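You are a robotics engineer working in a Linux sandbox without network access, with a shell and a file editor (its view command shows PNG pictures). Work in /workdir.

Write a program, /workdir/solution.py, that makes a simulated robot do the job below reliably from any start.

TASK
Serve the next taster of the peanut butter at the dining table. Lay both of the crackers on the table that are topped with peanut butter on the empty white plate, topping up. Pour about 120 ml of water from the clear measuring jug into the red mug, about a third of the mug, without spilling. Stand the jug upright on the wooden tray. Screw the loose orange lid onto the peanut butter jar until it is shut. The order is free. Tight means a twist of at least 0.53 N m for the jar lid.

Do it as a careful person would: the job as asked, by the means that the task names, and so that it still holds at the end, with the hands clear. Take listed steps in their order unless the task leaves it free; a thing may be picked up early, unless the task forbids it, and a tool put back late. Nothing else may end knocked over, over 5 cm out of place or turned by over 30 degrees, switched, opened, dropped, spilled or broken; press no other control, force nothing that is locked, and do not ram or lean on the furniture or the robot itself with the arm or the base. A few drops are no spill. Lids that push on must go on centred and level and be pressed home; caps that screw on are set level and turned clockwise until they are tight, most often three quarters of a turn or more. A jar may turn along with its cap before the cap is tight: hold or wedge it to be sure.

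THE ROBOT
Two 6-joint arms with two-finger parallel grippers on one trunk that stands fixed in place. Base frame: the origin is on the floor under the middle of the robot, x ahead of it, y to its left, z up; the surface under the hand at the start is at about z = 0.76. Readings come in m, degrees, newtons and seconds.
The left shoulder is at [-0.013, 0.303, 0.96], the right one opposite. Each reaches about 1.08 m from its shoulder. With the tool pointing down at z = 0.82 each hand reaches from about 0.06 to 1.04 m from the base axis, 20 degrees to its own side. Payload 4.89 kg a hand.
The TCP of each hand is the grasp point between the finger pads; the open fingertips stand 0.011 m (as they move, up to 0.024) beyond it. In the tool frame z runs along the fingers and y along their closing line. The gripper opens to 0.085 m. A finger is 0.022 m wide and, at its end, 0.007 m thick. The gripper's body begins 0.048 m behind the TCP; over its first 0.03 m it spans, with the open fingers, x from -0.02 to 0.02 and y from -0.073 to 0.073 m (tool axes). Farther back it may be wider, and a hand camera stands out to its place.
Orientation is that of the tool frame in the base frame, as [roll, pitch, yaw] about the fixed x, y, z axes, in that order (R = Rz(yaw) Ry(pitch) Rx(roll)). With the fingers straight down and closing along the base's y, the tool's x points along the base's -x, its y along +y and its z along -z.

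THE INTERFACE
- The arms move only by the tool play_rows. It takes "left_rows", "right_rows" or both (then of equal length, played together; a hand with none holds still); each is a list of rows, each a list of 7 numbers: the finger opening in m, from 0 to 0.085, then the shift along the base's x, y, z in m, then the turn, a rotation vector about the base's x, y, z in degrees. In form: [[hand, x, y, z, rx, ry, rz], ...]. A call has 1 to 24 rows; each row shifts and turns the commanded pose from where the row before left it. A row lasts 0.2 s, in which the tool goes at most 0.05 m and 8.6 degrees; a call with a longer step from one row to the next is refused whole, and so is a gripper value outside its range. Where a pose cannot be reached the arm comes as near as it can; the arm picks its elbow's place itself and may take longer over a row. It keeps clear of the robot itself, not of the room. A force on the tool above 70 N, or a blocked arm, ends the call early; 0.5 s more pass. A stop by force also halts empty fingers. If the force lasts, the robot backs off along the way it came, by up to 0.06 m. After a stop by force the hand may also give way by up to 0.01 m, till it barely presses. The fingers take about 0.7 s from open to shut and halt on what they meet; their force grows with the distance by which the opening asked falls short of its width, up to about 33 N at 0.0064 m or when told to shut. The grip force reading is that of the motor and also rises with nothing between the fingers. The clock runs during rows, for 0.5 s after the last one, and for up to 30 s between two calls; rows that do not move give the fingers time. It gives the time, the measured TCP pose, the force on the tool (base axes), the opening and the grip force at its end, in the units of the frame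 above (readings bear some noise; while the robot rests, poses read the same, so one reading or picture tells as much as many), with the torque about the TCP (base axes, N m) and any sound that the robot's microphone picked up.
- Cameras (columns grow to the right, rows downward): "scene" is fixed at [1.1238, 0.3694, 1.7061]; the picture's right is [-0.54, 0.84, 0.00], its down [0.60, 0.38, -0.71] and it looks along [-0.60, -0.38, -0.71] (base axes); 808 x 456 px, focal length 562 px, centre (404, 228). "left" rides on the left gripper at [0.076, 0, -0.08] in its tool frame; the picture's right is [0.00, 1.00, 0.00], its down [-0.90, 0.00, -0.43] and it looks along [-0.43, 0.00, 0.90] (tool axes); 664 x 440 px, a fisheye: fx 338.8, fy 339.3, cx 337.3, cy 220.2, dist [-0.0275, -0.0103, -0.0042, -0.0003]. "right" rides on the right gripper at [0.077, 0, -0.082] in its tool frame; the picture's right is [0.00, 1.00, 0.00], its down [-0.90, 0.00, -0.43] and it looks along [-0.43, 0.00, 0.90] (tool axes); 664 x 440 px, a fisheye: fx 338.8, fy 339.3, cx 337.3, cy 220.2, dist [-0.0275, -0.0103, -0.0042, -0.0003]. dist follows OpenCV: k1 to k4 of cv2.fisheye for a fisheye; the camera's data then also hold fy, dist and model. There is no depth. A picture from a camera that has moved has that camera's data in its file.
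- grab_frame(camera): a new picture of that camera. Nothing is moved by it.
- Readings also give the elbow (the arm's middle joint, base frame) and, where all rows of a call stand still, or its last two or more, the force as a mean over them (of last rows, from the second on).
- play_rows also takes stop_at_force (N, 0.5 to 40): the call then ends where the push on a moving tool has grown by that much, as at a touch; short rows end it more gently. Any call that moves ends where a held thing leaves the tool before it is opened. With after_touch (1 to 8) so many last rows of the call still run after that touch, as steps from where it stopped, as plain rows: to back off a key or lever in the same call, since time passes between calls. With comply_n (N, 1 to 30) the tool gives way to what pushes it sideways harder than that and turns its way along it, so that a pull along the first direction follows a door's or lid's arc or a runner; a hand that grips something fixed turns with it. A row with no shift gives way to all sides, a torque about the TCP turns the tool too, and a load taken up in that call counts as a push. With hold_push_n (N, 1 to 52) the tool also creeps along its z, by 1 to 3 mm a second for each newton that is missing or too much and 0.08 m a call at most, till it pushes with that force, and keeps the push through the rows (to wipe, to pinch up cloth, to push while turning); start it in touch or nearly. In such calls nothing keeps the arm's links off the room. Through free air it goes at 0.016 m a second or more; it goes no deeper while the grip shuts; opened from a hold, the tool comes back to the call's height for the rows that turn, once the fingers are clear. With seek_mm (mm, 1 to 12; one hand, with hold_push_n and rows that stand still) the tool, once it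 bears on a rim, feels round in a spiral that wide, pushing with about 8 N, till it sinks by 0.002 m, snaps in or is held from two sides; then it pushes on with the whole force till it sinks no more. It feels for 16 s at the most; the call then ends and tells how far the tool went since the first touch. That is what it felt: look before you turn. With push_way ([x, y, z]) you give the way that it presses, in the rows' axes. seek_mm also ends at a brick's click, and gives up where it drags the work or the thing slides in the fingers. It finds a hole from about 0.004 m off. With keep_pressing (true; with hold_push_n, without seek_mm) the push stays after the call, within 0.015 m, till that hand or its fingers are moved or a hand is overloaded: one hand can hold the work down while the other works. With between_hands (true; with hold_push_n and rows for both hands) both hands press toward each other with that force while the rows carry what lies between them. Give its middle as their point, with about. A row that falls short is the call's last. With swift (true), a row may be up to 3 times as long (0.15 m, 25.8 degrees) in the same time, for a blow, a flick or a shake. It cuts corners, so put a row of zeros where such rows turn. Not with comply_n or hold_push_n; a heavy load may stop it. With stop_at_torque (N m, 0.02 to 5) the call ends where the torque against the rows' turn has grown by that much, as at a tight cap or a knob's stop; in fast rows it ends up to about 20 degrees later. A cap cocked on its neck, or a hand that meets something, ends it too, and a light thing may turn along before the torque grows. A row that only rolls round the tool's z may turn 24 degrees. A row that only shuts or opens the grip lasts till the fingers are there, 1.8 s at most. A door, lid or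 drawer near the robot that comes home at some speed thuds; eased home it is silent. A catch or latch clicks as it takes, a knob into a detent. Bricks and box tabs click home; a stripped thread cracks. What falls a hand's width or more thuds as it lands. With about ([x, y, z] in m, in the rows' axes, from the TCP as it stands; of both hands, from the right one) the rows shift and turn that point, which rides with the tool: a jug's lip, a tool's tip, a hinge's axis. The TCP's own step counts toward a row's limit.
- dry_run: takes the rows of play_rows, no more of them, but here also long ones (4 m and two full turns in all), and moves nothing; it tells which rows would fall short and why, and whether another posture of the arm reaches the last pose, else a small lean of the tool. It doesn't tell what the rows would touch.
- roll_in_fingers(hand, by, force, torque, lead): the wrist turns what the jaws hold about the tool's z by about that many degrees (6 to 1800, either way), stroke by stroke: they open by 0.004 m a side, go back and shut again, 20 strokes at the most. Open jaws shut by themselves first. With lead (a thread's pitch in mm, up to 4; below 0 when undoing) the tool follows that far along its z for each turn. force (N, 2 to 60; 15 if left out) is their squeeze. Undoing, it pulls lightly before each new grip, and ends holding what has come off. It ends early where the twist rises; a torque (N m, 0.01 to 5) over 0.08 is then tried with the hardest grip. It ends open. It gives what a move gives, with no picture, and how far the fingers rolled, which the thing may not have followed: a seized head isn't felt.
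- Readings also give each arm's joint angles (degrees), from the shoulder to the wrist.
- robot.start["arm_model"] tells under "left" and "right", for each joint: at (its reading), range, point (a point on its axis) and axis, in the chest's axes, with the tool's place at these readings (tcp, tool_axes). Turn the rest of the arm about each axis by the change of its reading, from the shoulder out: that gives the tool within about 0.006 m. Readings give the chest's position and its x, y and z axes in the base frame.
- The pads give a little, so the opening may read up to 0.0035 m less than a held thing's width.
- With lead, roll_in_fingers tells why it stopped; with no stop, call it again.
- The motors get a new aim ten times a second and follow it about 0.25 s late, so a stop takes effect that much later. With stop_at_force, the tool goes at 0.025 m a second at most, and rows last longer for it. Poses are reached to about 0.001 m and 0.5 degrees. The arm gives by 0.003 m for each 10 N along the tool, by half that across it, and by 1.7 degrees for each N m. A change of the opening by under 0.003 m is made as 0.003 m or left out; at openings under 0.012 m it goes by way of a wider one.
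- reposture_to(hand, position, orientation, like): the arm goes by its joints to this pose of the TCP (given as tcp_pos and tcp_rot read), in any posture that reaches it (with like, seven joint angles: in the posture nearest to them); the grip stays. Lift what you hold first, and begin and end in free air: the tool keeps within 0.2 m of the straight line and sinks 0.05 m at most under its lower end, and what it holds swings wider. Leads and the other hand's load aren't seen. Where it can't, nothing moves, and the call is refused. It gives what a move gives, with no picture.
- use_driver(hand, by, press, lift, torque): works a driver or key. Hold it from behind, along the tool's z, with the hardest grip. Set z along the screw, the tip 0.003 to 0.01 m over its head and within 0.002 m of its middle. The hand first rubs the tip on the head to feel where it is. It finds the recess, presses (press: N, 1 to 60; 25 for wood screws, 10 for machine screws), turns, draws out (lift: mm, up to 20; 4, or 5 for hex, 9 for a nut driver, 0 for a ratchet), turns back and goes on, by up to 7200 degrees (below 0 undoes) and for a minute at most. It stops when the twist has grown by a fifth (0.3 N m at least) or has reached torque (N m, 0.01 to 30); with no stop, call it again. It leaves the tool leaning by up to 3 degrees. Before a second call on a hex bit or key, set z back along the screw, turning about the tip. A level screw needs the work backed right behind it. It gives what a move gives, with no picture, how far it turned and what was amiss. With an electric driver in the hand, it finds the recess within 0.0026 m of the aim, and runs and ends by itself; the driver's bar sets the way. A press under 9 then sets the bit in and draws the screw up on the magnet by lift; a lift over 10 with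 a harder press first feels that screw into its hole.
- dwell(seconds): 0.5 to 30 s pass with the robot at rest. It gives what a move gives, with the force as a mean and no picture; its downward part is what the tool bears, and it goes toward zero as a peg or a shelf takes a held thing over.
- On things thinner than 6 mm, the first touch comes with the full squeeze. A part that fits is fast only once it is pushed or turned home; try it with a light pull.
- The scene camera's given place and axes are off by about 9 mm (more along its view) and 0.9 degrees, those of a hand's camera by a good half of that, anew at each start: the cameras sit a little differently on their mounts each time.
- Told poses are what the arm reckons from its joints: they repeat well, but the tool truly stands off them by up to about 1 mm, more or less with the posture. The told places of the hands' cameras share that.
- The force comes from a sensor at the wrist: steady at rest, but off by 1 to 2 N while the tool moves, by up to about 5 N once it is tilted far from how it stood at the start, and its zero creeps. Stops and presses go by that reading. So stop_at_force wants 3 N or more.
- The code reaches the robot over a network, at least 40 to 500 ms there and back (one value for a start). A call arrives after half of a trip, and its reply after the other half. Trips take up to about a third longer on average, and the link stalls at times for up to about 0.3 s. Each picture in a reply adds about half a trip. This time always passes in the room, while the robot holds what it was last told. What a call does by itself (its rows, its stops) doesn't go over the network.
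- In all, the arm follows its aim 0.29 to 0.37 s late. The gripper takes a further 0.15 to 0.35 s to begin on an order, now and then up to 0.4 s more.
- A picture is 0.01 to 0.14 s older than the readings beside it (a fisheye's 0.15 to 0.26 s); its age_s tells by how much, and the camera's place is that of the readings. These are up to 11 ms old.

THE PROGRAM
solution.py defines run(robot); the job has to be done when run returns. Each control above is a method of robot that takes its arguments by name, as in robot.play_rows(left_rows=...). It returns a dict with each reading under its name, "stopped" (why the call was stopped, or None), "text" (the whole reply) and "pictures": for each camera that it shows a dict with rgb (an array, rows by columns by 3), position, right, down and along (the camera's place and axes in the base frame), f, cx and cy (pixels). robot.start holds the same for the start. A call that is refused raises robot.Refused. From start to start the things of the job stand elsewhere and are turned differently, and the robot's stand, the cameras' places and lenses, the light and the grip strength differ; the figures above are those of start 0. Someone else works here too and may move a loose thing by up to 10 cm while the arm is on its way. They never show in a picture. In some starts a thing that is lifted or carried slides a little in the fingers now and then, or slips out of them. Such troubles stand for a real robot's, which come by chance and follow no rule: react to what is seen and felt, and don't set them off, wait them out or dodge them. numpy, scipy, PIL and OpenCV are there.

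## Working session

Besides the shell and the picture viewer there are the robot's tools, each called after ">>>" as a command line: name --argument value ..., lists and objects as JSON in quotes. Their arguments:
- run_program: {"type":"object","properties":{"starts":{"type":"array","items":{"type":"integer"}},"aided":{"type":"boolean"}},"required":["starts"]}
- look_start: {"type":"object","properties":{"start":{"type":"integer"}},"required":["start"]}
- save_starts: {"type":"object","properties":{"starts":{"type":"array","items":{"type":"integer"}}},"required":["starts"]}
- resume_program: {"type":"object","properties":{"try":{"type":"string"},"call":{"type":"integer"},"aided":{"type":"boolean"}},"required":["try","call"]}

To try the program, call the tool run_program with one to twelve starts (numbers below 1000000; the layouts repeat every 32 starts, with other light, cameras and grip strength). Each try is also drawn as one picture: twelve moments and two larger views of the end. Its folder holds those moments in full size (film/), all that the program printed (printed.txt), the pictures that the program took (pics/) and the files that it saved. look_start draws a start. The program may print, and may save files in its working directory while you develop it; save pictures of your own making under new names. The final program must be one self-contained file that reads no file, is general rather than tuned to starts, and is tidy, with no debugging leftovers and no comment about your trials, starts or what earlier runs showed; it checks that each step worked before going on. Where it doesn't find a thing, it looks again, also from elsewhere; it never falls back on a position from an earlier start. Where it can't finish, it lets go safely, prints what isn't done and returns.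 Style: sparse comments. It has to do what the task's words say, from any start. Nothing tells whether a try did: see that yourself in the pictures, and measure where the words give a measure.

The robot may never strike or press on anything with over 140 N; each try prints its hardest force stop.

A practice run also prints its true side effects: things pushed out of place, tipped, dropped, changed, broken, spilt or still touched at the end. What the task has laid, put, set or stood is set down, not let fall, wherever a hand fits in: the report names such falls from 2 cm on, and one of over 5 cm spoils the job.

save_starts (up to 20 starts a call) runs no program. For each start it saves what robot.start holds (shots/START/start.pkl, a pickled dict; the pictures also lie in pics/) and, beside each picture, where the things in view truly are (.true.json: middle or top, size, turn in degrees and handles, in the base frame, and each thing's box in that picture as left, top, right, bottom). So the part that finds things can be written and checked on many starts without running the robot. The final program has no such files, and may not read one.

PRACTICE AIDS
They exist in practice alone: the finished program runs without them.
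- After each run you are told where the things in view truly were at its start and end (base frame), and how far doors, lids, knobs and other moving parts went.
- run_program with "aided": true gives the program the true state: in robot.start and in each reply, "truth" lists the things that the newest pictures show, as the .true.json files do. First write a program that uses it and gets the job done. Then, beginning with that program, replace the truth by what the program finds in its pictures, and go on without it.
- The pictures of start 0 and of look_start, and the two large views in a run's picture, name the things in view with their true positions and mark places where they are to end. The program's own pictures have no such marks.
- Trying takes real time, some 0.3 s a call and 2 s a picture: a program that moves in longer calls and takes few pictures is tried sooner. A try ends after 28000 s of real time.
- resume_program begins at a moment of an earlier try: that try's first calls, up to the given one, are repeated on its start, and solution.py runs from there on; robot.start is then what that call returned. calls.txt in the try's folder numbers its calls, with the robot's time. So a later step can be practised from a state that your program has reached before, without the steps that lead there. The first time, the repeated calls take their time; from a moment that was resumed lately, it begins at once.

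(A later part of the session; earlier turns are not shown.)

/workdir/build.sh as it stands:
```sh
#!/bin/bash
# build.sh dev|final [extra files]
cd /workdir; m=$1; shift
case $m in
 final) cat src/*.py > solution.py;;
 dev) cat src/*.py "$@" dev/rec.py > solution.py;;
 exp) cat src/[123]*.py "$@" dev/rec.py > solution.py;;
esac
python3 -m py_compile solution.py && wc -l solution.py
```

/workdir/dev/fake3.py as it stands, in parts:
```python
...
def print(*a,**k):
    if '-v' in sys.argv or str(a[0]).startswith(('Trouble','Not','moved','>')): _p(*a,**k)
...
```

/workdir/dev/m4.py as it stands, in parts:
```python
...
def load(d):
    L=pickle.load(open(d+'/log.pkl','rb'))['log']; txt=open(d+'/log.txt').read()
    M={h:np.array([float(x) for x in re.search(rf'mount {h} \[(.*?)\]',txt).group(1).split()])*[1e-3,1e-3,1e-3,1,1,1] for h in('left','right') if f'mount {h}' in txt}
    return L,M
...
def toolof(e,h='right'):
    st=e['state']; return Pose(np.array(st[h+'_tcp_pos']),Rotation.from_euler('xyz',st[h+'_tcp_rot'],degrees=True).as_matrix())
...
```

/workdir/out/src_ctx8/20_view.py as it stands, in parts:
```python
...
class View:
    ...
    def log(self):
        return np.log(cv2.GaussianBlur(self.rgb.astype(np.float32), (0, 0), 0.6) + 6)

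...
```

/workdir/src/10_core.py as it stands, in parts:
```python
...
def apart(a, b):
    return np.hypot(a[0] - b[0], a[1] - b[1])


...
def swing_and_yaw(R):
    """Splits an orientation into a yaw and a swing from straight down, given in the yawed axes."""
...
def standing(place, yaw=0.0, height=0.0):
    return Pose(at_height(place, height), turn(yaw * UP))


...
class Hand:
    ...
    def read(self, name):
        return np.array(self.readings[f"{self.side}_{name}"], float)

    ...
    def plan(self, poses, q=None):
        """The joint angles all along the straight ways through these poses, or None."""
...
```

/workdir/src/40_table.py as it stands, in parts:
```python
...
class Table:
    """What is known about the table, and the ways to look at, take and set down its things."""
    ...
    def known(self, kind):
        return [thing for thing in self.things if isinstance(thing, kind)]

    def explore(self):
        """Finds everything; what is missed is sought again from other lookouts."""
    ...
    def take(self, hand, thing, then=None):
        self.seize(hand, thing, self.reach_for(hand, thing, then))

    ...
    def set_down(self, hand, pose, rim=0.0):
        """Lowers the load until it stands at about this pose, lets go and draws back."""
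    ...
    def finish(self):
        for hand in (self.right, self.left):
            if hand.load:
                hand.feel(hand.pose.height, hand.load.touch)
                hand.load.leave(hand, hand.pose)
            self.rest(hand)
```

```bash
cd /workdir; ./build.sh dev; cp -r src out/src_ctx10
```

```text
1998 solution.py
```

>>> run_program --starts '[23,26,27,28,29,30,31]' --aided true

```text
start 23: the program ran to its end; ended at 641 s after 362 calls; force stops 0; side effects: none; picture: runs/031_start23/film.png
truly, at the start (base frame, m): topped cracker middle [0.541, -0.35, 0.762], turned 15.0 degrees; snack plate middle [0.62, -0.03, 0.77], turned -180.0 degrees; topped cracker middle [0.515, -0.229, 0.762], turned -172.0 degrees; measuring jug middle [0.356, -0.274, 0.832], turned 98.0 degrees; mug middle [0.365, 0.15, 0.807], turned -172.0 degrees; wooden tray middle [0.413, 0.411, 0.791], turned 81.0 degrees; peanut butter jar middle [0.684, -0.519, 0.808], turned 25.0 degrees; mini pumpkin middle [0.39, -0.678, 0.957], turned -160.0 degrees; pine cone middle [0.629, -0.659, 0.943], turned -160.0 degrees; frozen button middle [0.443, -0.624, 0.837], slid to -0.0 (shut 0.0, open 0.002); pepper shaker cap middle [0.603, -0.632, 0.864], turned -180.0 degrees; reheat button middle [0.443, -0.624, 0.813], slid to -0.0 (shut 0.0, open 0.002); browning dial middle [0.371, -0.606, 0.809], turned to 100.0 degrees (shut 0.0, open 250.0); salt shaker cap middle [0.663, -0.632, 0.864], turned -180.0 degrees; peanut butter dollop middle [0.542, -0.35, 0.769]; cancel button middle [0.443, -0.624, 0.789], slid to -0.0 (shut 0.0, open 0.002)
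truly, at the end (base frame, m): topped cracker middle [0.615, -0.061, 0.768], turned 79.0 degrees; snack plate middle [0.62, -0.03, 0.77], turned -180.0 degrees; topped cracker middle [0.627, 0.006, 0.768], turned -104.0 degrees; measuring jug middle [0.408, 0.409, 0.841], turned 30.0 degrees; mug middle [0.365, 0.15, 0.807], turned -172.0 degrees; wooden tray middle [0.413, 0.411, 0.791], turned 81.0 degrees; peanut butter jar middle [0.684, -0.522, 0.808], turned 20.0 degrees; pine cone middle [0.629, -0.659, 0.943], turned -160.0 degrees; jar lid middle [0.684, -0.522, 0.85], turned 7.0 degrees; pepper shaker cap middle [0.603, -0.632, 0.864], turned -180.0 degrees; salt shaker cap middle [0.663, -0.632, 0.864], turned -180.0 degrees; coffee maker lid middle [0.842, -0.746, 1.103], turned to -0.0 degrees (shut 0.0, open 100.0); painted pumpkin middle [0.592, -0.768, 0.983], turned 180.0 degrees; mini pumpkin middle [0.39, -0.678, 0.957], turned -160.0 degrees; vinegar cruet cap middle [0.605, -0.692, 0.864], turned 180.0 degrees; oil cruet cap middle [0.665, -0.692, 0.864], turned 180.0 degrees
truly, parts that move: frozen button slides from 0 (shut) to 2 (open) mm: -0 at the start, -0 to -0 on the way, -0 at the end; reheat button slides from 0 (shut) to 2 (open) mm: -0 at the start, -0 to -0 on the way, -0 at the end; browning dial turns from 0 (shut) to 250 (open) degrees: 100 at the start, 100 to 100 on the way, 100 at the end; cancel button slides from 0 (shut) to 2 (open) mm: -0 at the start, -0 to -0 on the way, -0 at the end; stop button slides from 0 (shut) to 2 (open) mm: -0 at the start, -0 to -0 on the way, -0 at the end; strong button slides from 0 (shut) to 2 (open) mm: -0 at the start, -0 to -0 on the way, -0 at the end; coffee maker lid turns from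 0 (shut) to 100 (open) degrees: -0 at the start, -0 to -0 on the way, -0 at the end; brew button slides from 0 (shut) to 2 (open) mm: -0 at the start, -0 to -0 on the way, -0 at the end
145 served 119 az 165
285 served lid turned 268

start 26: the program ran to its end; ended at 904 s after 447 calls; force stops 0; side effects: none; picture: runs/031_start26/film.png
truly, at the start (base frame, m): topped cracker middle [0.705, -0.443, 0.762], turned -19.0 degrees; snack plate middle [0.62, -0.08, 0.77], turned 180.0 degrees; topped cracker middle [0.471, -0.231, 0.762], turned 104.0 degrees; measuring jug middle [0.296, -0.183, 0.832], turned 30.0 degrees; mug middle [0.307, 0.037, 0.807], turned -14.0 degrees; wooden tray middle [0.409, 0.324, 0.791], turned 176.0 degrees; peanut butter jar middle [0.533, -0.427, 0.808], turned -54.0 degrees; mini pumpkin middle [0.39, -0.728, 0.957], turned -160.0 degrees; teaspoon middle [0.705, 0.085, 0.767], turned -85.0 degrees; teaspoon middle [0.762, 0.09, 0.767], turned -92.0 degrees; mug middle [0.685, 0.255, 0.807], turned 150.0 degrees; pine cone middle [0.629, -0.709, 0.943], turned -160.0 degrees; silk flower bunch middle [0.374, -0.855, 1.049], turned 180.0 degrees; pepper shaker cap middle [0.603, -0.682, 0.864], turned 180.0 degrees; browning dial middle [0.37, -0.657, 0.809], turned to 100.0 degrees (shut 0.0, open 250.0); peanut butter dollop middle [0.471, -0.232, 0.768]
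truly, at the end (base frame, m): topped cracker middle [0.627, -0.111, 0.768], turned 13.0 degrees; snack plate middle [0.62, -0.08, 0.77], turned 180.0 degrees; topped cracker middle [0.612, -0.044, 0.768], turned 103.0 degrees; measuring jug middle [0.402, 0.321, 0.841], turned 14.0 degrees; mug middle [0.307, 0.037, 0.807], turned -14.0 degrees; wooden tray middle [0.409, 0.324, 0.791], turned 176.0 degrees; peanut butter jar middle [0.535, -0.428, 0.808], turned -51.0 degrees; jar lid middle [0.535, -0.428, 0.85], turned -143.0 degrees; brew button middle [0.82, -0.662, 1.02], slid to -0.0 (shut 0.0, open 0.002); pine cone middle [0.629, -0.709, 0.943], turned -160.0 degrees; pepper shaker cap middle [0.603, -0.682, 0.864], turned 180.0 degrees; salt shaker cap middle [0.663, -0.682, 0.864], turned 180.0 degrees; coffee maker lid middle [0.842, -0.797, 1.103], turned to -0.0 degrees (shut 0.0, open 100.0)
truly, parts that move: browning dial turns from 0 (shut) to 250 (open) degrees: 100 at the start, 100 to 100 on the way, 100 at the end; brew button slides from 0 (shut) to 2 (open) mm: -0 at the start, -0 to -0 on the way, -0 at the end; frozen button slides from 0 (shut) to 2 (open) mm: -0 at the start, -0 to -0 on the way, -0 at the end; coffee maker lid turns from 0 (shut) to 100 (open) degrees: -0 at the start, -0 to -0 on the way, -0 at the end; reheat button slides from 0 (shut) to 2 (open) mm: -0 at the start, -0 to -0 on the way, -0 at the end; cancel button slides from 0 (shut) to 2 (open) mm: -0 at the start, -0 to -0 on the way, -0 at the end
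143 served 116 az 195
275 served lid turned 264
294 Trouble: the cracker slipped out of the right hand
347 Trouble: the cracker slipped out of the right hand
380 Trouble: the cracker slipped out of the right hand

start 27: the program ran to its end; ended at 695 s after 348 calls; force stops 0; side effects: none; picture: runs/031_start27/film.png
truly, at the start (base frame, m): topped cracker middle [0.609, -0.558, 0.762], turned 178.0 degrees; snack plate middle [0.67, -0.08, 0.77], turned 180.0 degrees; topped cracker middle [0.543, -0.27, 0.762], turned 168.0 degrees; measuring jug middle [0.438, -0.17, 0.832], turned 91.0 degrees; mug middle [0.367, 0.094, 0.807], turned -70.0 degrees; wooden tray middle [0.488, 0.39, 0.791], turned -90.0 degrees; peanut butter jar middle [0.557, -0.48, 0.808], turned -91.0 degrees; mini pumpkin middle [0.44, -0.728, 0.957], turned -160.0 degrees; silk flower bunch middle [0.424, -0.855, 1.049], turned 180.0 degrees; frozen button middle [0.493, -0.674, 0.837], slid to -0.0 (shut 0.0, open 0.002); pine cone middle [0.679, -0.709, 0.943], turned -160.0 degrees; pepper shaker cap middle [0.653, -0.682, 0.864], turned 180.0 degrees; reheat button middle [0.493, -0.674, 0.813], slid to -0.0 (shut 0.0, open 0.002); browning dial middle [0.42, -0.657, 0.809], turned to 100.0 degrees (shut 0.0, open 250.0); vase middle [0.43, -0.849, 0.976], turned 180.0 degrees; toaster lever middle [0.442, -0.778, 0.865], slid to -0.0 (shut 0.0, open 0.06)
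truly, at the end (base frame, m): topped cracker middle [0.667, -0.114, 0.768], turned 174.0 degrees; snack plate middle [0.67, -0.08, 0.77], turned 180.0 degrees; topped cracker middle [0.673, -0.045, 0.768], turned -97.0 degrees; measuring jug middle [0.484, 0.386, 0.841], turned 17.0 degrees; mug middle [0.367, 0.094, 0.807], turned -70.0 degrees; wooden tray middle [0.488, 0.39, 0.791], turned -90.0 degrees; peanut butter jar middle [0.56, -0.478, 0.808], turned -97.0 degrees; jar lid middle [0.56, -0.478, 0.85], turned 169.0 degrees; brew button middle [0.87, -0.662, 1.02], slid to -0.0 (shut 0.0, open 0.002); pine cone middle [0.679, -0.709, 0.943], turned -160.0 degrees; pepper shaker cap middle [0.653, -0.682, 0.864], turned 180.0 degrees; salt shaker cap middle [0.713, -0.682, 0.864], turned 180.0 degrees; mini pumpkin middle [0.44, -0.728, 0.957], turned -160.0 degrees
truly, parts that move: frozen button slides from 0 (shut) to 2 (open) mm: -0 at the start, -0 to -0 on the way, -0 at the end; reheat button slides from 0 (shut) to 2 (open) mm: -0 at the start, -0 to -0 on the way, -0 at the end; browning dial turns from 0 (shut) to 250 (open) degrees: 100 at the start, 100 to 100 on the way, 100 at the end; toaster lever slides from 0 (shut) to 60 (open) mm: -0 at the start, -0 to -0 on the way, -0 at the end; brew button slides from 0 (shut) to 2 (open) mm: -0 at the start, -0 to -0 on the way, -0 at the end; stop button slides from 0 (shut) to 2 (open) mm: -0 at the start, -0 to -0 on the way, -0 at the end; cancel button slides from 0 (shut) to 2 (open) mm: -0 at the start, -0 to -0 on the way, -0 at the end
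133 served 118 az 180
271 served lid turned 283

start 28: the program ran to its end; ended at 941 s after 445 calls; force stops 0; side effects: none; picture: runs/031_start28/film.png
truly, at the start (base frame, m): topped cracker middle [0.556, -0.334, 0.762], turned -168.0 degrees; snack plate middle [0.67, -0.08, 0.77], turned -180.0 degrees; topped cracker middle [0.617, -0.433, 0.762], turned -140.0 degrees; measuring jug middle [0.433, -0.145, 0.832], turned -101.0 degrees; mug middle [0.441, 0.076, 0.807], turned -113.0 degrees; wooden tray middle [0.438, 0.39, 0.791], turned -126.0 degrees; peanut butter jar middle [0.732, -0.425, 0.808], turned 100.0 degrees; pine cone middle [0.679, -0.709, 0.943], turned -160.0 degrees; mini pumpkin middle [0.44, -0.728, 0.957], turned -160.0 degrees; pepper shaker cap middle [0.653, -0.682, 0.864], turned -180.0 degrees; brew button middle [0.87, -0.662, 1.02], slid to -0.0 (shut 0.0, open 0.002); salt shaker cap middle [0.713, -0.682, 0.864], turned -180.0 degrees; frozen button middle [0.493, -0.674, 0.837], slid to -0.0 (shut 0.0, open 0.002); painted pumpkin middle [0.642, -0.818, 0.983], turned 180.0 degrees; vinegar cruet cap middle [0.655, -0.742, 0.864], turned 180.0 degrees; peanut butter dollop middle [0.618, -0.433, 0.768]
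truly, at the end (base frame, m): topped cracker middle [0.674, -0.041, 0.768], turned -98.0 degrees; snack plate middle [0.67, -0.08, 0.77], turned -180.0 degrees; topped cracker middle [0.667, -0.107, 0.768], turned -97.0 degrees; measuring jug middle [0.442, 0.394, 0.841], turned -122.0 degrees; mug middle [0.441, 0.076, 0.807], turned -113.0 degrees; wooden tray middle [0.438, 0.39, 0.791], turned -126.0 degrees; peanut butter jar middle [0.732, -0.426, 0.808], turned 82.0 degrees; jar lid middle [0.732, -0.426, 0.85], turned -134.0 degrees; pine cone middle [0.679, -0.709, 0.943], turned -160.0 degrees; pepper shaker cap middle [0.653, -0.682, 0.864], turned -180.0 degrees; salt shaker cap middle [0.713, -0.682, 0.864], turned -180.0 degrees; mini pumpkin middle [0.44, -0.728, 0.957], turned -160.0 degrees
truly, parts that move: brew button slides from 0 (shut) to 2 (open) mm: -0 at the start, -0 to -0 on the way, -0 at the end; frozen button slides from 0 (shut) to 2 (open) mm: -0 at the start, -0 to -0 on the way, -0 at the end; reheat button slides from 0 (shut) to 2 (open) mm: -0 at the start, -0 to -0 on the way, -0 at the end; stop button slides from 0 (shut) to 2 (open) mm: -0 at the start, -0 to -0 on the way, -0 at the end; strong button slides from 0 (shut) to 2 (open) mm: -0 at the start, -0 to -0 on the way, -0 at the end; browning dial turns from 0 (shut) to 250 (open) degrees: 100 at the start, 100 to 100 on the way, 100 at the end; cancel button slides from 0 (shut) to 2 (open) mm: -0 at the start, -0 to -0 on the way, -0 at the end
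138 served 125 az 90
303 served lid turned 279
322 Trouble: the cracker slipped out of the right hand
379 Trouble: the cracker slipped out of the right hand

start 29: the program ran to its end; ended at 621 s after 341 calls; force stops 0; side effects: none; picture: runs/031_start29/film.png
truly, at the start (base frame, m): topped cracker middle [0.514, -0.326, 0.762], turned 11.0 degrees; snack plate middle [0.62, -0.03, 0.77], turned 180.0 degrees; topped cracker middle [0.559, -0.411, 0.762], turned 77.0 degrees; measuring jug middle [0.325, -0.259, 0.832], turned -77.0 degrees; mug middle [0.438, 0.08, 0.807], turned 131.0 degrees; wooden tray middle [0.391, 0.39, 0.791], turned 18.0 degrees; peanut butter jar middle [0.675, -0.455, 0.808], turned -151.0 degrees; pine cone middle [0.629, -0.659, 0.943], turned -160.0 degrees; mini pumpkin middle [0.39, -0.678, 0.957], turned -160.0 degrees; painted pumpkin middle [0.592, -0.768, 0.983], turned 180.0 degrees; silk flower bunch middle [0.374, -0.805, 1.049], turned 180.0 degrees; pepper shaker cap middle [0.603, -0.632, 0.864], turned 180.0 degrees; salt shaker cap middle [0.663, -0.632, 0.864], turned 180.0 degrees; vinegar cruet cap middle [0.605, -0.692, 0.864], turned 180.0 degrees; frozen button middle [0.443, -0.624, 0.837], slid to -0.0 (shut 0.0, open 0.002); grinder lid middle [0.576, -0.776, 0.91], turned 180.0 degrees
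truly, at the end (base frame, m): topped cracker middle [0.625, 0.004, 0.768], turned -9.0 degrees; snack plate middle [0.62, -0.03, 0.77], turned -180.0 degrees; topped cracker middle [0.613, -0.066, 0.768], turned 170.0 degrees; measuring jug middle [0.392, 0.392, 0.841], turned -121.0 degrees; mug middle [0.438, 0.08, 0.807], turned 131.0 degrees; wooden tray middle [0.391, 0.39, 0.791], turned 18.0 degrees; peanut butter jar middle [0.675, -0.457, 0.808], turned -152.0 degrees; brew button middle [0.82, -0.612, 1.02], slid to -0.0 (shut 0.0, open 0.002); jar lid middle [0.675, -0.457, 0.85], turned -115.0 degrees; pine cone middle [0.629, -0.659, 0.943], turned -160.0 degrees; pepper shaker cap middle [0.603, -0.632, 0.864], turned 180.0 degrees; salt shaker cap middle [0.663, -0.632, 0.864], turned 180.0 degrees; coffee maker lid middle [0.842, -0.746, 1.103], turned to -0.0 degrees (shut 0.0, open 100.0); painted pumpkin middle [0.592, -0.768, 0.983], turned 180.0 degrees; mini pumpkin middle [0.39, -0.678, 0.957], turned -160.0 degrees; vinegar cruet cap middle [0.605, -0.692, 0.864], turned 180.0 degrees
truly, parts that move: frozen button slides from 0 (shut) to 2 (open) mm: -0 at the start, -0 to -0 on the way, -0 at the end; brew button slides from 0 (shut) to 2 (open) mm: -0 at the start, -0 to -0 on the way, -0 at the end; coffee maker lid turns from 0 (shut) to 100 (open) degrees: -0 at the start, -0 to -0 on the way, -0 at the end; strong button slides from 0 (shut) to 2 (open) mm: -0 at the start, -0 to -0 on the way, -0 at the end; browning dial turns from 0 (shut) to 250 (open) degrees: 100 at the start, 100 to 100 on the way, 100 at the end; cancel button slides from 0 (shut) to 2 (open) mm: -0 at the start, -0 to -0 on the way, -0 at the end; reheat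 button slides from 0 (shut) to 2 (open) mm: -0 at the start, -0 to -0 on the way, -0 at the end; stop button slides from 0 (shut) to 2 (open) mm: -0 at the start, -0 to -0 on the way, -0 at the end
127 served 114 az 90
264 served lid turned 267

start 30: the program ran to its end; ended at 730 s after 356 calls; force stops 0; side effects: none; picture: runs/031_start30/film.png
truly, at the start (base frame, m): topped cracker middle [0.584, -0.46, 0.762], turned -74.0 degrees; snack plate middle [0.67, -0.08, 0.77], turned -180.0 degrees; topped cracker middle [0.541, -0.231, 0.762], turned -175.0 degrees; measuring jug middle [0.344, -0.223, 0.832], turned 66.0 degrees; mug middle [0.434, 0.059, 0.807], turned 112.0 degrees; wooden tray middle [0.431, 0.44, 0.791], turned -167.0 degrees; peanut butter jar middle [0.698, -0.391, 0.808], turned 43.0 degrees; pine cone middle [0.679, -0.709, 0.943], turned -160.0 degrees; mini pumpkin middle [0.44, -0.728, 0.957], turned -160.0 degrees; pepper shaker cap middle [0.653, -0.682, 0.864], turned -180.0 degrees; salt shaker cap middle [0.713, -0.682, 0.864], turned -180.0 degrees; frozen button middle [0.493, -0.674, 0.837], slid to -0.0 (shut 0.0, open 0.002); peanut butter dollop middle [0.584, -0.461, 0.769]; brew button middle [0.87, -0.662, 1.02], slid to -0.0 (shut 0.0, open 0.002); vinegar cruet cap middle [0.655, -0.742, 0.864], turned 180.0 degrees; reheat button middle [0.493, -0.674, 0.813], slid to -0.0 (shut 0.0, open 0.002)
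truly, at the end (base frame, m): topped cracker middle [0.665, -0.112, 0.768], turned -101.0 degrees; snack plate middle [0.67, -0.08, 0.77], turned 180.0 degrees; topped cracker middle [0.677, -0.044, 0.768], turned -102.0 degrees; measuring jug middle [0.468, 0.446, 0.841], turned 14.0 degrees; mug middle [0.434, 0.059, 0.807], turned 112.0 degrees; wooden tray middle [0.431, 0.44, 0.791], turned -167.0 degrees; peanut butter jar middle [0.699, -0.39, 0.808], turned 33.0 degrees; jar lid middle [0.699, -0.39, 0.85], turned -92.0 degrees; pine cone middle [0.679, -0.709, 0.943], turned -160.0 degrees; pepper shaker cap middle [0.653, -0.682, 0.864], turned -180.0 degrees; salt shaker cap middle [0.713, -0.682, 0.864], turned -180.0 degrees; mini pumpkin middle [0.44, -0.728, 0.957], turned -160.0 degrees
truly, parts that move: frozen button slides from 0 (shut) to 2 (open) mm: -0 at the start, -0 to -0 on the way, -0 at the end; brew button slides from 0 (shut) to 2 (open) mm: -0 at the start, -0 to -0 on the way, -0 at the end; reheat button slides from 0 (shut) to 2 (open) mm: -0 at the start, -0 to -0 on the way, -0 at the end; stop button slides from 0 (shut) to 2 (open) mm: -0 at the start, -0 to -0 on the way, -0 at the end; browning dial turns from 0 (shut) to 250 (open) degrees: 100 at the start, 100 to 100 on the way, 100 at the end; cancel button slides from 0 (shut) to 2 (open) mm: -0 at the start, -0 to -0 on the way, -0 at the end
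133 served 117 az 180
280 served lid turned 274

start 31: the program ran to its end; ended at 640 s after 354 calls; force stops 0; side effects: none; picture: runs/031_start31/film.png
truly, at the start (base frame, m): topped cracker middle [0.6, -0.45, 0.762], turned 144.0 degrees; snack plate middle [0.619, -0.042, 0.77], turned -90.0 degrees; topped cracker middle [0.544, -0.219, 0.762], turned 168.0 degrees; measuring jug middle [0.377, -0.183, 0.832], turned 127.0 degrees; mug middle [0.383, 0.161, 0.807], turned -61.0 degrees; wooden tray middle [0.475, 0.441, 0.791], turned -82.0 degrees; peanut butter jar middle [0.919, -0.367, 0.808], turned 99.0 degrees; pine cone middle [0.679, -0.659, 0.943], turned -160.0 degrees; mini pumpkin middle [0.44, -0.678, 0.957], turned -160.0 degrees; peanut butter dollop middle [0.599, -0.449, 0.769]; pepper shaker cap middle [0.653, -0.632, 0.864], turned -180.0 degrees; peanut butter dollop middle [0.544, -0.22, 0.768]; brew button middle [0.87, -0.612, 1.02], slid to -0.0 (shut 0.0, open 0.002); frozen button middle [0.493, -0.624, 0.837], slid to -0.0 (shut 0.0, open 0.002); salt shaker cap middle [0.713, -0.632, 0.864], turned -180.0 degrees; jar lid middle [0.649, -0.206, 0.77], turned -180.0 degrees
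truly, at the end (base frame, m): topped cracker middle [0.618, -0.07, 0.768], turned -88.0 degrees; snack plate middle [0.619, -0.042, 0.77], turned -90.0 degrees; topped cracker middle [0.618, -0.004, 0.768], turned -92.0 degrees; measuring jug middle [0.469, 0.435, 0.841], turned 16.0 degrees; mug middle [0.383, 0.161, 0.807], turned -61.0 degrees; wooden tray middle [0.475, 0.441, 0.791], turned -82.0 degrees; peanut butter jar middle [0.92, -0.367, 0.808], turned 99.0 degrees; pine cone middle [0.679, -0.659, 0.943], turned -160.0 degrees; brew button middle [0.87, -0.612, 1.02], slid to -0.0 (shut 0.0, open 0.002); pepper shaker cap middle [0.653, -0.632, 0.864], turned -180.0 degrees; mini pumpkin middle [0.44, -0.678, 0.957], turned -160.0 degrees; salt shaker cap middle [0.713, -0.632, 0.864], turned -180.0 degrees; painted pumpkin middle [0.642, -0.768, 0.983], turned 180.0 degrees; vinegar cruet cap middle [0.655, -0.692, 0.864], turned 180.0 degrees; frozen button middle [0.493, -0.624, 0.837], slid to -0.0 (shut 0.0, open 0.002); coffee maker lid middle [0.892, -0.746, 1.103], turned to -0.0 degrees (shut 0.0, open 100.0)
truly, parts that move: brew button slides from 0 (shut) to 2 (open) mm: -0 at the start, -0 to -0 on the way, -0 at the end; frozen button slides from 0 (shut) to 2 (open) mm: -0 at the start, -0 to -0 on the way, -0 at the end; coffee maker lid turns from 0 (shut) to 100 (open) degrees: -0 at the start, -0 to -0 on the way, -0 at the end; browning dial turns from 0 (shut) to 250 (open) degrees: 100 at the start, 100 to 100 on the way, 100 at the end; stop button slides from 0 (shut) to 2 (open) mm: -0 at the start, -0 to -0 on the way, -0 at the end; toaster lever slides from 0 (shut) to 60 (open) mm: -0 at the start, -0 to -0 on the way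, -0 at the end; cancel button slides from 0 (shut) to 2 (open) mm: -0 at the start, -0 to -0 on the way, -0 at the end; reheat button slides from 0 (shut) to 2 (open) mm: -0 at the start, -0 to -0 on the way, -0 at the end
140 served 117 az 180
275 served lid turned 267
```

```bash
cd /workdir; for d in runs/031_*; do echo $d; grep -h -E 'BIG|Trouble|stroke True|hold |gauge|feel lid' $d/log.txt | cut -c1-150; done; ls runs/031_start28/film
```

```text
runs/031_start23
  39   61.1 seek cruet stand [ 0.6344 -0.663 ] 0.45 err [ 5.4 -4. ]  BIG
  55   97.9 gauge jug 410.2884 err [2.2 0.5] 1.7
  93  162.7 hold jug right [-2.8 -0.   9.6] [3.6 0.5 0.5]
 214  373.8 hold lid left [ 0.  -0.  -0.3] [ 0.  -1.7 -0. ]
 217  380.4 feel lid True h 0.0984 foot 0.0802
 284  480.4 stroke True turned 268 moment 0.74 h 0.0999
runs/031_start26
  39   71.0 seek cruet stand [ 0.6351 -0.7121] 0.58 err [ 6.1 -3.1]  BIG
  56  118.0 gauge jug 429.0256 err [-1.3  0.3] -0.8
 210  416.2 hold lid left [ 1.8 -0.   0.9] [ 0.  0. -0.]
 213  423.7 feel lid True h 0.1038 foot 0.0844
 274  532.6 stroke True turned 264 moment 0.78 h 0.0999
 294  579.0 Trouble: the cracker slipped out of the right hand
 347  687.5 Trouble: the cracker slipped out of the right hand
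 380  755.3 Trouble: the cracker slipped out of the right hand
runs/031_start27
  39   70.7 seek cruet stand [ 0.6852 -0.7131] 0.53 err [ 6.2 -4.1]  BIG
  52  105.1 gauge jug 406.1395 err [ 2.1 -0.5] 0.6
 200  395.6 hold lid left [-0.7  0.   1. ] [-0.  -0.3 -0. ]
 203  402.9 feel lid True h 0.1039 foot 0.0844
 270  519.5 stroke True turned 283 moment 0.87 h 0.1
runs/031_start28
  56  125.9 gauge jug 406.1395 err [-2.4 -1.5] 1.1
 208  449.1 hold lid left [-0.8  0.  -0.5] [ 0.   0.2 -0. ]
 211  457.3 feel lid True h 0.1006 foot 0.0827
 302  614.0 stroke True turned 279 moment 0.73 h 0.1006
 322  662.6 Trouble: the cracker slipped out of the right hand
 379  783.6 Trouble: the cracker slipped out of the right hand
runs/031_start29
  52   96.3 gauge jug 401.9959 err [1.6 0.4] -1.3
 108  165.7 hold jug right [-0.8  0.   4.2] [-0.6  3.6 -0.3]
 137  205.6 hold jug right [2.7 0.  2. ] [  4.2 -11.   -1. ]
 197  356.2 hold lid left [  0.5   0.  -11. ] [-0.  -0.6  0. ]
 200  363.0 feel lid True h 0.0901 foot 0.0826
 263  461.1 stroke True turned 267 moment 0.95 h 0.1004
runs/031_start30
  39   74.4 seek cruet stand [ 0.6852 -0.7105] 0.52 err [ 6.2 -1.5]  BIG
  52  109.9 gauge jug 399.9261 err [1.2 1. ] 0.8
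 201  415.6 hold lid left [ 1.  -0.   1.5] [-0.  1.  0.]
 204  423.1 feel lid True h 0.1041 foot 0.084
 279  552.3 stroke True turned 274 moment 0.95 h 0.1004
runs/031_start31
  39   60.6 seek cruet stand [ 0.6846 -0.6637] 0.54 err [ 5.6 -4.7]  BIG
  52   92.8 gauge jug 414.4428 err [-2.  -0.1] -1.2
 206  365.0 hold lid left [0.2 0.  1.3] [-0.   1.2  0. ]
 209  371.3 feel lid True h 0.1034 foot 0.0836
 274  470.3 stroke True turned 267 moment 0.97 h 0.1002
00_0s.png
01_35s.png
02_71s.png
03_102s.png
04_152s.png
05_217s.png
06_306s.png
07_428s.png
08_595s.png
09_698s.png
10_818s.png
11_941s.png
```

View /workdir/runs/031_start28/film.png

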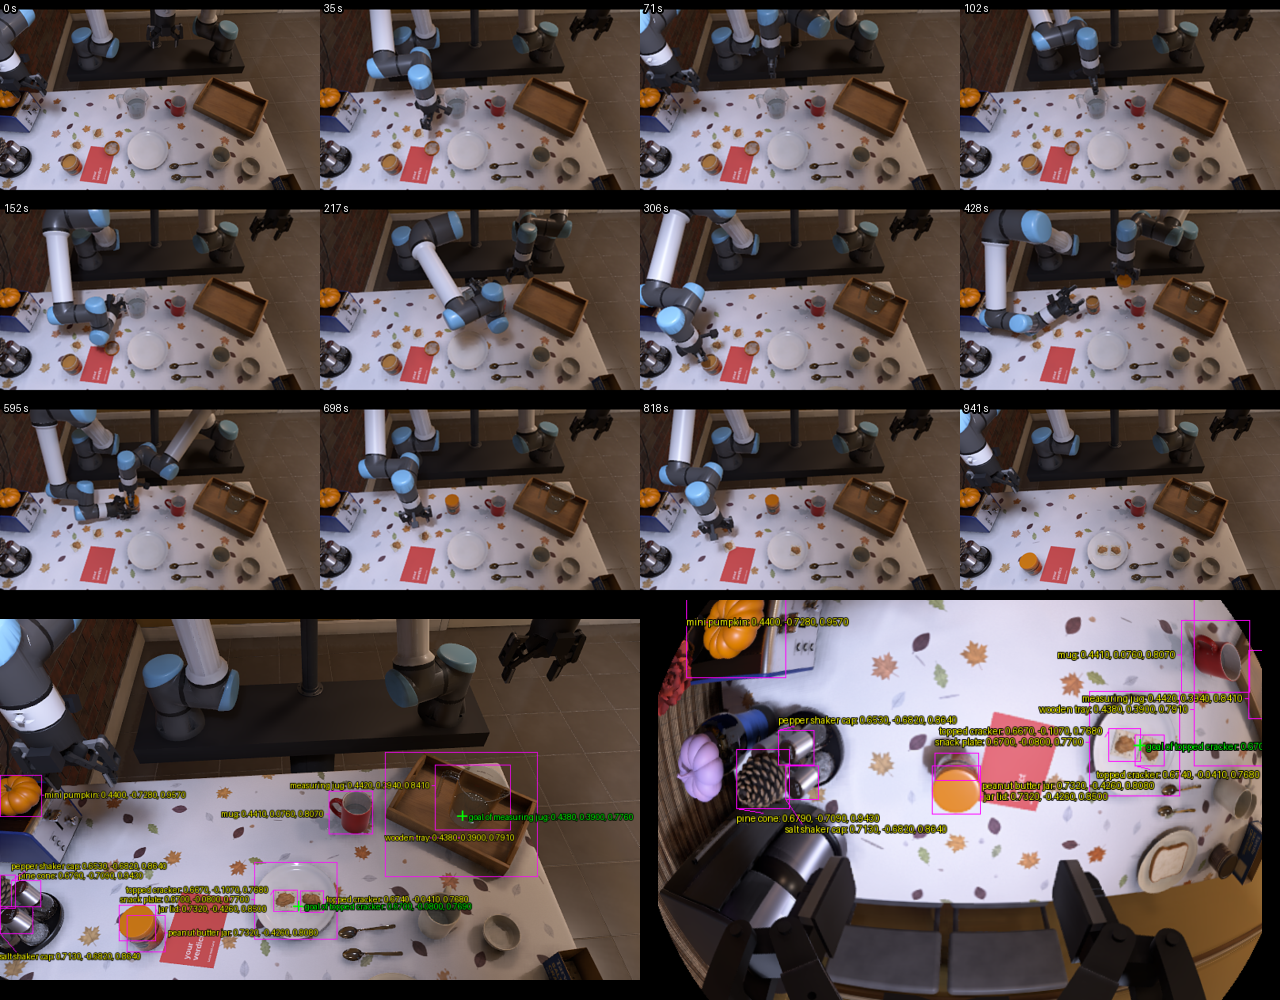

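```bash
cd /workdir; cat > dev/c7.py <<'E'
exec(open('/workdir/dev/m4.py').read().split("if __name__")[0])
for d in sys.argv[1:]:
    L,M=load(d); print(d)
    S=[e for e in L if 'stroke' in e['stack'] and e['call']=='dwell']
    print(' '.join(f"{swing_and_yaw(toolof(e,'left').rotation)[1]:.0f}:{e['state']['left_moment'][2]:.2f}" for e in S))
    print('jar yaw',[(e['n'],e['stack'][1],t['yaw']) for e in L for t in e['truth'] or [] if t['name']=='peanut butter jar' and 'pic' in e and e['stack'][1] not in('explore',) and ('hold_jar' in e['stack'] or 'seat_lid' in e['stack'] or 'return_jar' in e['stack'] or 'bring_jar' in e['stack'])])
    print('grip',S[-1]['state']['left_grasp_force'],S[-1]['state']['right_grasp_force'])
E
python3 dev/c7.py runs/031_start{28,30,23,26}
```

```text
runs/031_start28
150:0.00 150:0.01 150:-0.02 150:-0.02 118:-0.31 117:0.22 115:0.21 113:0.41 112:0.41 111:0.32 110:0.48 109:0.56 108:0.60 107:0.32 106:0.37 105:0.62 104:0.39 103:0.71 103:0.61 102:0.47 101:0.63 100:0.32 99:0.50 98:0.50 97:0.44 96:0.29 95:0.46 94:0.38 93:0.44 92:0.51 91:0.57 90:0.58 90:0.77 89:0.59 88:0.61 87:0.88 87:0.71 86:0.73
jar yaw [(160, 'do', 100.0), (200, 'do', 97.0), (206, 'do', 97.0), (208, 'do', 97.0), (428, 'return_jar', 82.0), (431, 'return_jar', 82.0), (444, 'return_jar', 82.0)]
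grip 30.6 26.7
runs/031_start30
150:-0.01 150:-0.01 150:0.00 150:0.01 117:-0.10 116:0.08 113:0.06 111:0.52 110:0.04 109:0.35 108:0.41 107:0.57 106:0.53 105:0.70 104:0.72 103:0.69 103:0.68 102:0.64 101:0.59 100:0.58 99:0.53 98:0.50 97:0.44 97:0.58 96:0.45 95:0.37 94:0.64 93:0.89 92:0.61 91:0.95
jar yaw [(155, 'do', 43.0), (193, 'do', 42.0), (199, 'do', 42.0), (201, 'do', 42.0), (339, 'return_jar', 33.0), (342, 'return_jar', 33.0), (355, 'return_jar', 33.0)]
grip 39.3 34.8
runs/031_start23
150:-0.05 150:0.00 150:-0.03 150:-0.02 118:-0.22 116:0.19 115:0.24 113:0.32 112:0.44 111:0.29 110:0.54 109:0.29 108:0.42 107:0.49 106:0.65 105:0.41 104:0.65 104:0.48 103:0.66 102:0.67 101:0.58 100:0.80 100:0.60 99:0.88 98:0.79 98:0.74
jar yaw [(168, 'do', 25.0), (206, 'do', 25.0), (212, 'do', 24.0), (214, 'do', 24.0), (344, 'return_jar', 23.0), (347, 'return_jar', 23.0), (361, 'return_jar', 20.0)]
grip 41.5 41.4
runs/031_start26
150:0.02 150:0.00 150:-0.01 150:0.02 117:-0.37 115:0.28 114:0.43 113:0.33 112:0.49 111:0.48 110:0.59 109:0.63 108:0.66 108:0.49 107:0.69 106:0.54 105:0.66 104:0.64 103:0.51 103:0.72 102:0.82 101:0.85 101:0.78
jar yaw [(164, 'do', -54.0), (202, 'do', -50.0), (208, 'do', -51.0), (210, 'do', -51.0), (430, 'return_jar', -51.0), (433, 'return_jar', -51.0), (446, 'return_jar', -51.0)]
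grip 41.6 41.3
```

```bash
cd /workdir; cat > dev/k8.py <<'E'
exec(open('/workdir/dev/m4.py').read().split("if __name__")[0])
for d in sorted(glob.glob('runs/02[6-9]_start*')+glob.glob('runs/03[1-9]_start*')):
    try: L,M=load(d)
    except Exception: continue
    txt=open(d+'/log.txt').read(); slips=[int(l.split()[0]) for l in txt.splitlines() if 'cracker slipped' in l]
    other=sum(('hold jug' in l) or ('slid' in l) or ('slipped' in l and 'cracker' not in l) for l in txt.splitlines())
    out=[]
    for i,e in enumerate(L):
        if 'lay' in e['stack'] and e['stack'][-2:]==['grip','play'] and e['stack'][-3]=='seize' and e['state']['right_grip_width']<.058:
            j=i
            while j+1<len(L) and 'lay' in L[j+1]['stack'] and 'leave' not in L[j+1]['stack']: j+=1
            s=L[j]['n'] in slips
            out.append(f"{e['state']['right_grip_width']*1e3:.1f}/{e['state']['right_grasp_force']:.0f}N"+(f" SLIP@{j-i},{L[j]['state']['clock']-e['state']['clock']:.0f}s" if s else f" ok{L[j]['state']['clock']-e['state']['clock']:.0f}s"))
    print(d[5:],'others',other,' | '.join(out))
E
python3 dev/k8.py; grep -n -A3 -B3 "slipped" runs/031_start28/calls.txt | cut -c1-250 | head -30
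```

```text
026_start13 others 0 53.0/4N ok17s | 52.6/5N ok13s
026_start14 others 0 53.2/6N ok14s | 53.2/7N ok19s
026_start19 others 0 53.0/6N ok16s | 52.7/7N ok16s
026_start2 others 0 53.2/6N ok15s | 53.2/6N ok14s
026_start3 others 0 53.2/4N ok20s | 52.9/6N SLIP@7,12s
026_start8 others 0 53.2/6N ok16s | 52.8/7N ok16s
027_start20 others 0 
027_start3 others 0 
027_start5 others 0 
027_start9 others 0 
028_start11 others 2 
028_start12 others 2 
028_start15 others 1 
028_start3 others 4 
029_start16 others 0 52.9/4N ok17s | 53.2/5N ok14s
029_start17 others 1 52.9/7N ok13s | 53.3/8N ok16s
029_start18 others 0 53.3/6N ok14s | 53.3/3N SLIP@2,5s | 53.3/3N ok12s
029_start21 others 0 53.1/8N ok18s | 53.1/7N ok21s
029_start22 others 0 52.8/5N SLIP@2,4s | 53.2/5N SLIP@2,5s | 53.2/5N SLIP@2,4s | 53.2/5N SLIP@3,6s | 53.2/4N SLIP@9,20s
029_start25 others 0 53.2/6N ok15s | 52.9/6N ok14s
031_start23 others 1 53.3/5N ok14s | 53.3/8N ok14s
031_start26 others 0 52.8/7N SLIP@2,5s | 53.2/6N ok16s | 52.8/8N SLIP@2,4s | 53.2/8N SLIP@2,4s | 53.2/7N ok19s
031_start27 others 0 53.3/7N ok19s | 53.3/5N ok15s
031_start28 others 0 53.3/9N SLIP@2,4s | 52.9/9N ok17s | 52.9/6N SLIP@2,4s | 52.9/5N ok16s
031_start29 others 2 53.2/8N ok14s | 53.2/5N ok16s
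031_start30 others 0 53.3/7N ok17s | 53.3/8N ok15s
031_start31 others 0 52.9/5N ok17s | 52.9/7N ok18s
```

```bash
cd /workdir; cat > dev/k9.py <<'E'
exec(open('/workdir/dev/m4.py').read().split("if __name__")[0])
for d in sorted(glob.glob('runs/02[6-9]_start*')+glob.glob('runs/03[1-9]_start*')):
    try: L,M=load(d)
    except Exception: continue
    txt=open(d+'/log.txt').read(); slips=[int(l.split()[0]) for l in txt.splitlines() if 'cracker slipped' in l]
    for n in slips:
        i=n-1
        while not(L[i]['stack'][-2:]==['grip','play'] and L[i]['stack'][-3]=='seize'): i-=1
        a,b=toolof(L[i]),toolof(L[n-1])
        nxt=[t for e in L[n:n+8] for t in e['truth'] or [] if t['name']=='topped cracker' and apart(t['centre'],b.position)<.08][:1]
        print(d[5:],n,'went',round(apart(a.position,b.position)*1e3),'mm h',round(a.height*1e3,1),round(b.height*1e3,1),'landed',nxt and (round(apart(nxt[0]['centre'],a.position)*1e3),nxt[0]['tilt']),L[n-1]['state'].get('stopped'))
E
python3 dev/k9.py
```

```text
026_start3 317 went 380 mm h 21.2 169.9 landed (453, 0) stopped in row 7 (right hand): the held thing left the tool; the commanded pose is now the measured one
029_start18 355 went 237 mm h 20.9 28.5 landed (201, 0) stopped in row 17 (right hand): the held thing left the tool; the commanded pose is now the measured one
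029_start22 351 went 91 mm h 20.8 28.6 landed (74, 0) stopped in row 10 (right hand): the held thing left the tool; the commanded pose is now the measured one
029_start22 384 went 174 mm h 20.7 28.6 landed (170, 0) stopped in row 9 (right hand): the held thing left the tool; the commanded pose is now the measured one
029_start22 413 went 0 mm h 20.7 48.6 landed (2, 0) stopped in row 3 (right hand): the held thing left the tool; the commanded pose is now the measured one
029_start22 443 went 180 mm h 20.5 48.6 landed (134, 0) stopped in row 9 (right hand): the held thing left the tool; the commanded pose is now the measured one
029_start22 484 went 504 mm h 22.1 33.4 landed (505, 8) stopped in row 6 (right hand): the force on the tool changed by as much as was asked; the commanded pose now lies on the row's line, as far along as the tool got
031_start26 294 went 38 mm h 20.7 28.7 landed (28, 0) stopped in row 13 (right hand): the held thing left the tool; the commanded pose is now the measured one
031_start26 347 went 116 mm h 20.7 28.7 landed (86, 0) stopped in row 8 (right hand): the held thing left the tool; the commanded pose is now the measured one
031_start26 380 went 132 mm h 22.1 28.7 landed (65, 0) stopped in row 8 (right hand): the held thing left the tool; the commanded pose is now the measured one
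031_start28 322 went 61 mm h 20.6 28.1 landed (43, 0) stopped in row 9 (right hand): the held thing left the tool; the commanded pose is now the measured one
031_start28 379 went 120 mm h 20.6 28.8 landed (60, 1) stopped in row 7 (right hand): the held thing left the tool; the commanded pose is now the measured one
```

```bash
cd /workdir; grep -h -H "update" runs/0[23]*/log.txt | awk '{for(i=1;i<=NF;i++) if($i=="off" && ($(i+1)=="None" || $(i+1)>0.015)) print}' | cut -c1-150 | tail -30
cat > dev/c8.py <<'E'


def run(robot):
    table = Table(robot)
    table.explore()
    hand, (jar,) = table.right, table.known(Jar)
    table.take(hand, jar)
    home = standing(jar.position, jar.yaw)
    for by in (-70, 70):
        goal = standing(jar.position, jar.yaw + by)
        if hand.plan([goal @ hand.grasp]):
            break
    table.set_down(hand, goal)
    table.finish()
E
./build.sh dev dev/c8.py
```

```text
runs/023_start1/log.txt: 318  588.2 update jar [ 0.4256 -0.1583] off None rating 0.0 err [-0.4 -2.3] 
runs/023_start1/log.txt: 324  596.1 update jar [ 0.4261 -0.1562] off None rating 0.36 err [ 0.1 -0.2] 
runs/023_start1/log.txt: 327  599.7 update jar [ 0.4261 -0.1562] off None rating 0.36 err [ 0.1 -0.2] 
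runs/023_start10/log.txt: 315  692.2 update jar [ 0.3871 -0.1487] off None rating 0.0 err [0.1 2.3] 
runs/023_start10/log.txt: 318  696.8 update jar [ 0.3871 -0.1487] off None rating 0.0 err [0.1 2.3] 
runs/023_start10/log.txt: 337  739.8 update jar [ 0.5285 -0.4585] off None rating 0.77 err [-0.5 -0.5] 
runs/023_start10/log.txt: 340  744.3 update jar [ 0.5285 -0.4585] off None rating 0.77 err [-0.5 -0.5] 
runs/023_start5/log.txt: 331  617.0 update jar [ 0.4171 -0.1584] off 0.0192 rating 0.55 err [ 0.1 -0.4] 
runs/026_start13/log.txt: 342  587.3 update jar [ 0.3823 -0.1115] off None rating 0.38 err [ 1.3 -0.5] 
runs/026_start13/log.txt: 348  594.5 update jar [ 0.3823 -0.1119] off None rating 0.42 err [ 1.3 -0.9] 
runs/026_start13/log.txt: 354  601.6 update jar [ 0.3824 -0.1119] off None rating 0.43 err [ 1.4 -0.9] 
runs/026_start13/log.txt: 360  608.7 update jar [ 0.3824 -0.112 ] off None rating 0.45 err [ 1.4 -1. ] 
runs/026_start13/log.txt: 368  619.1 update jar [ 0.3824 -0.1119] off None rating 0.46 err [ 1.4 -0.9] 
runs/026_start13/log.txt: 374  626.2 update jar [ 0.3823 -0.1119] off None rating 0.45 err [ 1.3 -0.9] 
runs/026_start13/log.txt: 380  633.3 update jar [ 0.3824 -0.1119] off None rating 0.46 err [ 1.4 -0.9] 
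runs/026_start13/log.txt: 386  640.5 update jar [ 0.3821 -0.1118] off None rating 0.45 err [ 1.1 -0.8] 
runs/026_start14/log.txt: 338  579.5 update jar [ 0.4202 -0.0728] off None rating 0.0 err [0.2 0.2] 
runs/026_start19/log.txt:  74  172.0 update red mug [0.3304 0.0135] off None rating 0.83 err [-1.2 -0.5] 
runs/026_start19/log.txt: 341  745.3 update jar [ 0.4221 -0.1506] off None rating 0.0 err [ 1.1 -0.6] 
runs/026_start2/log.txt: 337  574.0 update jar [ 0.377  -0.1515] off None rating 0.57 err [-1.   0.5] 
runs/026_start2/log.txt: 343  581.6 update jar [ 0.3769 -0.1515] off None rating 0.55 err [-1.1  0.5] 
runs/026_start2/log.txt: 349  588.8 update jar [ 0.3771 -0.1514] off None rating 0.54 err [-0.9  0.6] 
runs/026_start2/log.txt: 355  596.1 update jar [ 0.3767 -0.1514] off None rating 0.51 err [-1.3  0.6] 
runs/026_start3/log.txt: 316  608.6 update plate [ 0.6198 -0.0811] off None rating 0.61 err [-0.2 -1.1] 
runs/026_start3/log.txt: 343  662.8 update jar [ 0.4214 -0.1496] off None rating 0.0 err [ 0.4 -2.6] 
runs/026_start8/log.txt: 310  610.3 update jar [ 0.4206 -0.151 ] off None rating 0.0 err [0.6 1. ] 
runs/029_start17/log.txt: 462  871.3 update jar [ 0.4182 -0.1133] off None rating 0.65 err [-1.8 -2.3] 
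runs/029_start17/log.txt: 468  878.4 update jar [ 0.4184 -0.1134] off None rating 0.67 err [-1.6 -2.4] 
runs/029_start17/log.txt: 474  885.4 update jar [ 0.4172 -0.1136] off None rating 0.67 err [-2.8 -2.6] 
runs/029_start17/log.txt: 480  892.4 update jar [ 0.4176 -0.1135] off None rating 0.67 err [-2.4 -2.5] 
2012 solution.py
```

>>> run_program --starts '[28]' --aided true

```text
start 28: the program ran to its end; ended at 129 s after 54 calls; force stops 0; side effects: none; picture: runs/032_start28/film.png
truly, at the start (base frame, m): topped cracker middle [0.556, -0.334, 0.762], turned -168.0 degrees; snack plate middle [0.67, -0.08, 0.77], turned -180.0 degrees; topped cracker middle [0.617, -0.433, 0.762], turned -140.0 degrees; measuring jug middle [0.433, -0.145, 0.832], turned -101.0 degrees; mug middle [0.441, 0.076, 0.807], turned -113.0 degrees; wooden tray middle [0.438, 0.39, 0.791], turned -126.0 degrees; peanut butter jar middle [0.732, -0.425, 0.808], turned 100.0 degrees; pine cone middle [0.679, -0.709, 0.943], turned -160.0 degrees; mini pumpkin middle [0.44, -0.728, 0.957], turned -160.0 degrees; pepper shaker cap middle [0.653, -0.682, 0.864], turned -180.0 degrees; brew button middle [0.87, -0.662, 1.02], slid to -0.0 (shut 0.0, open 0.002); salt shaker cap middle [0.713, -0.682, 0.864], turned -180.0 degrees; frozen button middle [0.493, -0.674, 0.837], slid to -0.0 (shut 0.0, open 0.002); painted pumpkin middle [0.642, -0.818, 0.983], turned 180.0 degrees; vinegar cruet cap middle [0.655, -0.742, 0.864], turned 180.0 degrees; peanut butter dollop middle [0.618, -0.433, 0.768]
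truly, at the end (base frame, m): topped cracker middle [0.556, -0.334, 0.762], turned -168.0 degrees; snack plate middle [0.67, -0.08, 0.77], turned -180.0 degrees; topped cracker middle [0.617, -0.433, 0.762], turned -140.0 degrees; measuring jug middle [0.433, -0.145, 0.832], turned -101.0 degrees; mug middle [0.441, 0.076, 0.807], turned -113.0 degrees; wooden tray middle [0.438, 0.39, 0.791], turned -126.0 degrees; peanut butter jar middle [0.731, -0.426, 0.808], turned 29.0 degrees; pine cone middle [0.679, -0.709, 0.943], turned -160.0 degrees; pepper shaker cap middle [0.653, -0.682, 0.864], turned -180.0 degrees; peanut butter dollop middle [0.618, -0.433, 0.768]; salt shaker cap middle [0.713, -0.682, 0.864], turned -180.0 degrees; mini pumpkin middle [0.44, -0.728, 0.957], turned -160.0 degrees; peanut butter dollop middle [0.555, -0.334, 0.769]
truly, parts that move: brew button slides from 0 (shut) to 2 (open) mm: -0 at the start, -0 to -0 on the way, -0 at the end; frozen button slides from 0 (shut) to 2 (open) mm: -0 at the start, -0 to -0 on the way, -0 at the end; reheat button slides from 0 (shut) to 2 (open) mm: -0 at the start, -0 to -0 on the way, -0 at the end; stop button slides from 0 (shut) to 2 (open) mm: -0 at the start, -0 to -0 on the way, -0 at the end; strong button slides from 0 (shut) to 2 (open) mm: -0 at the start, -0 to -0 on the way, -0 at the end
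```

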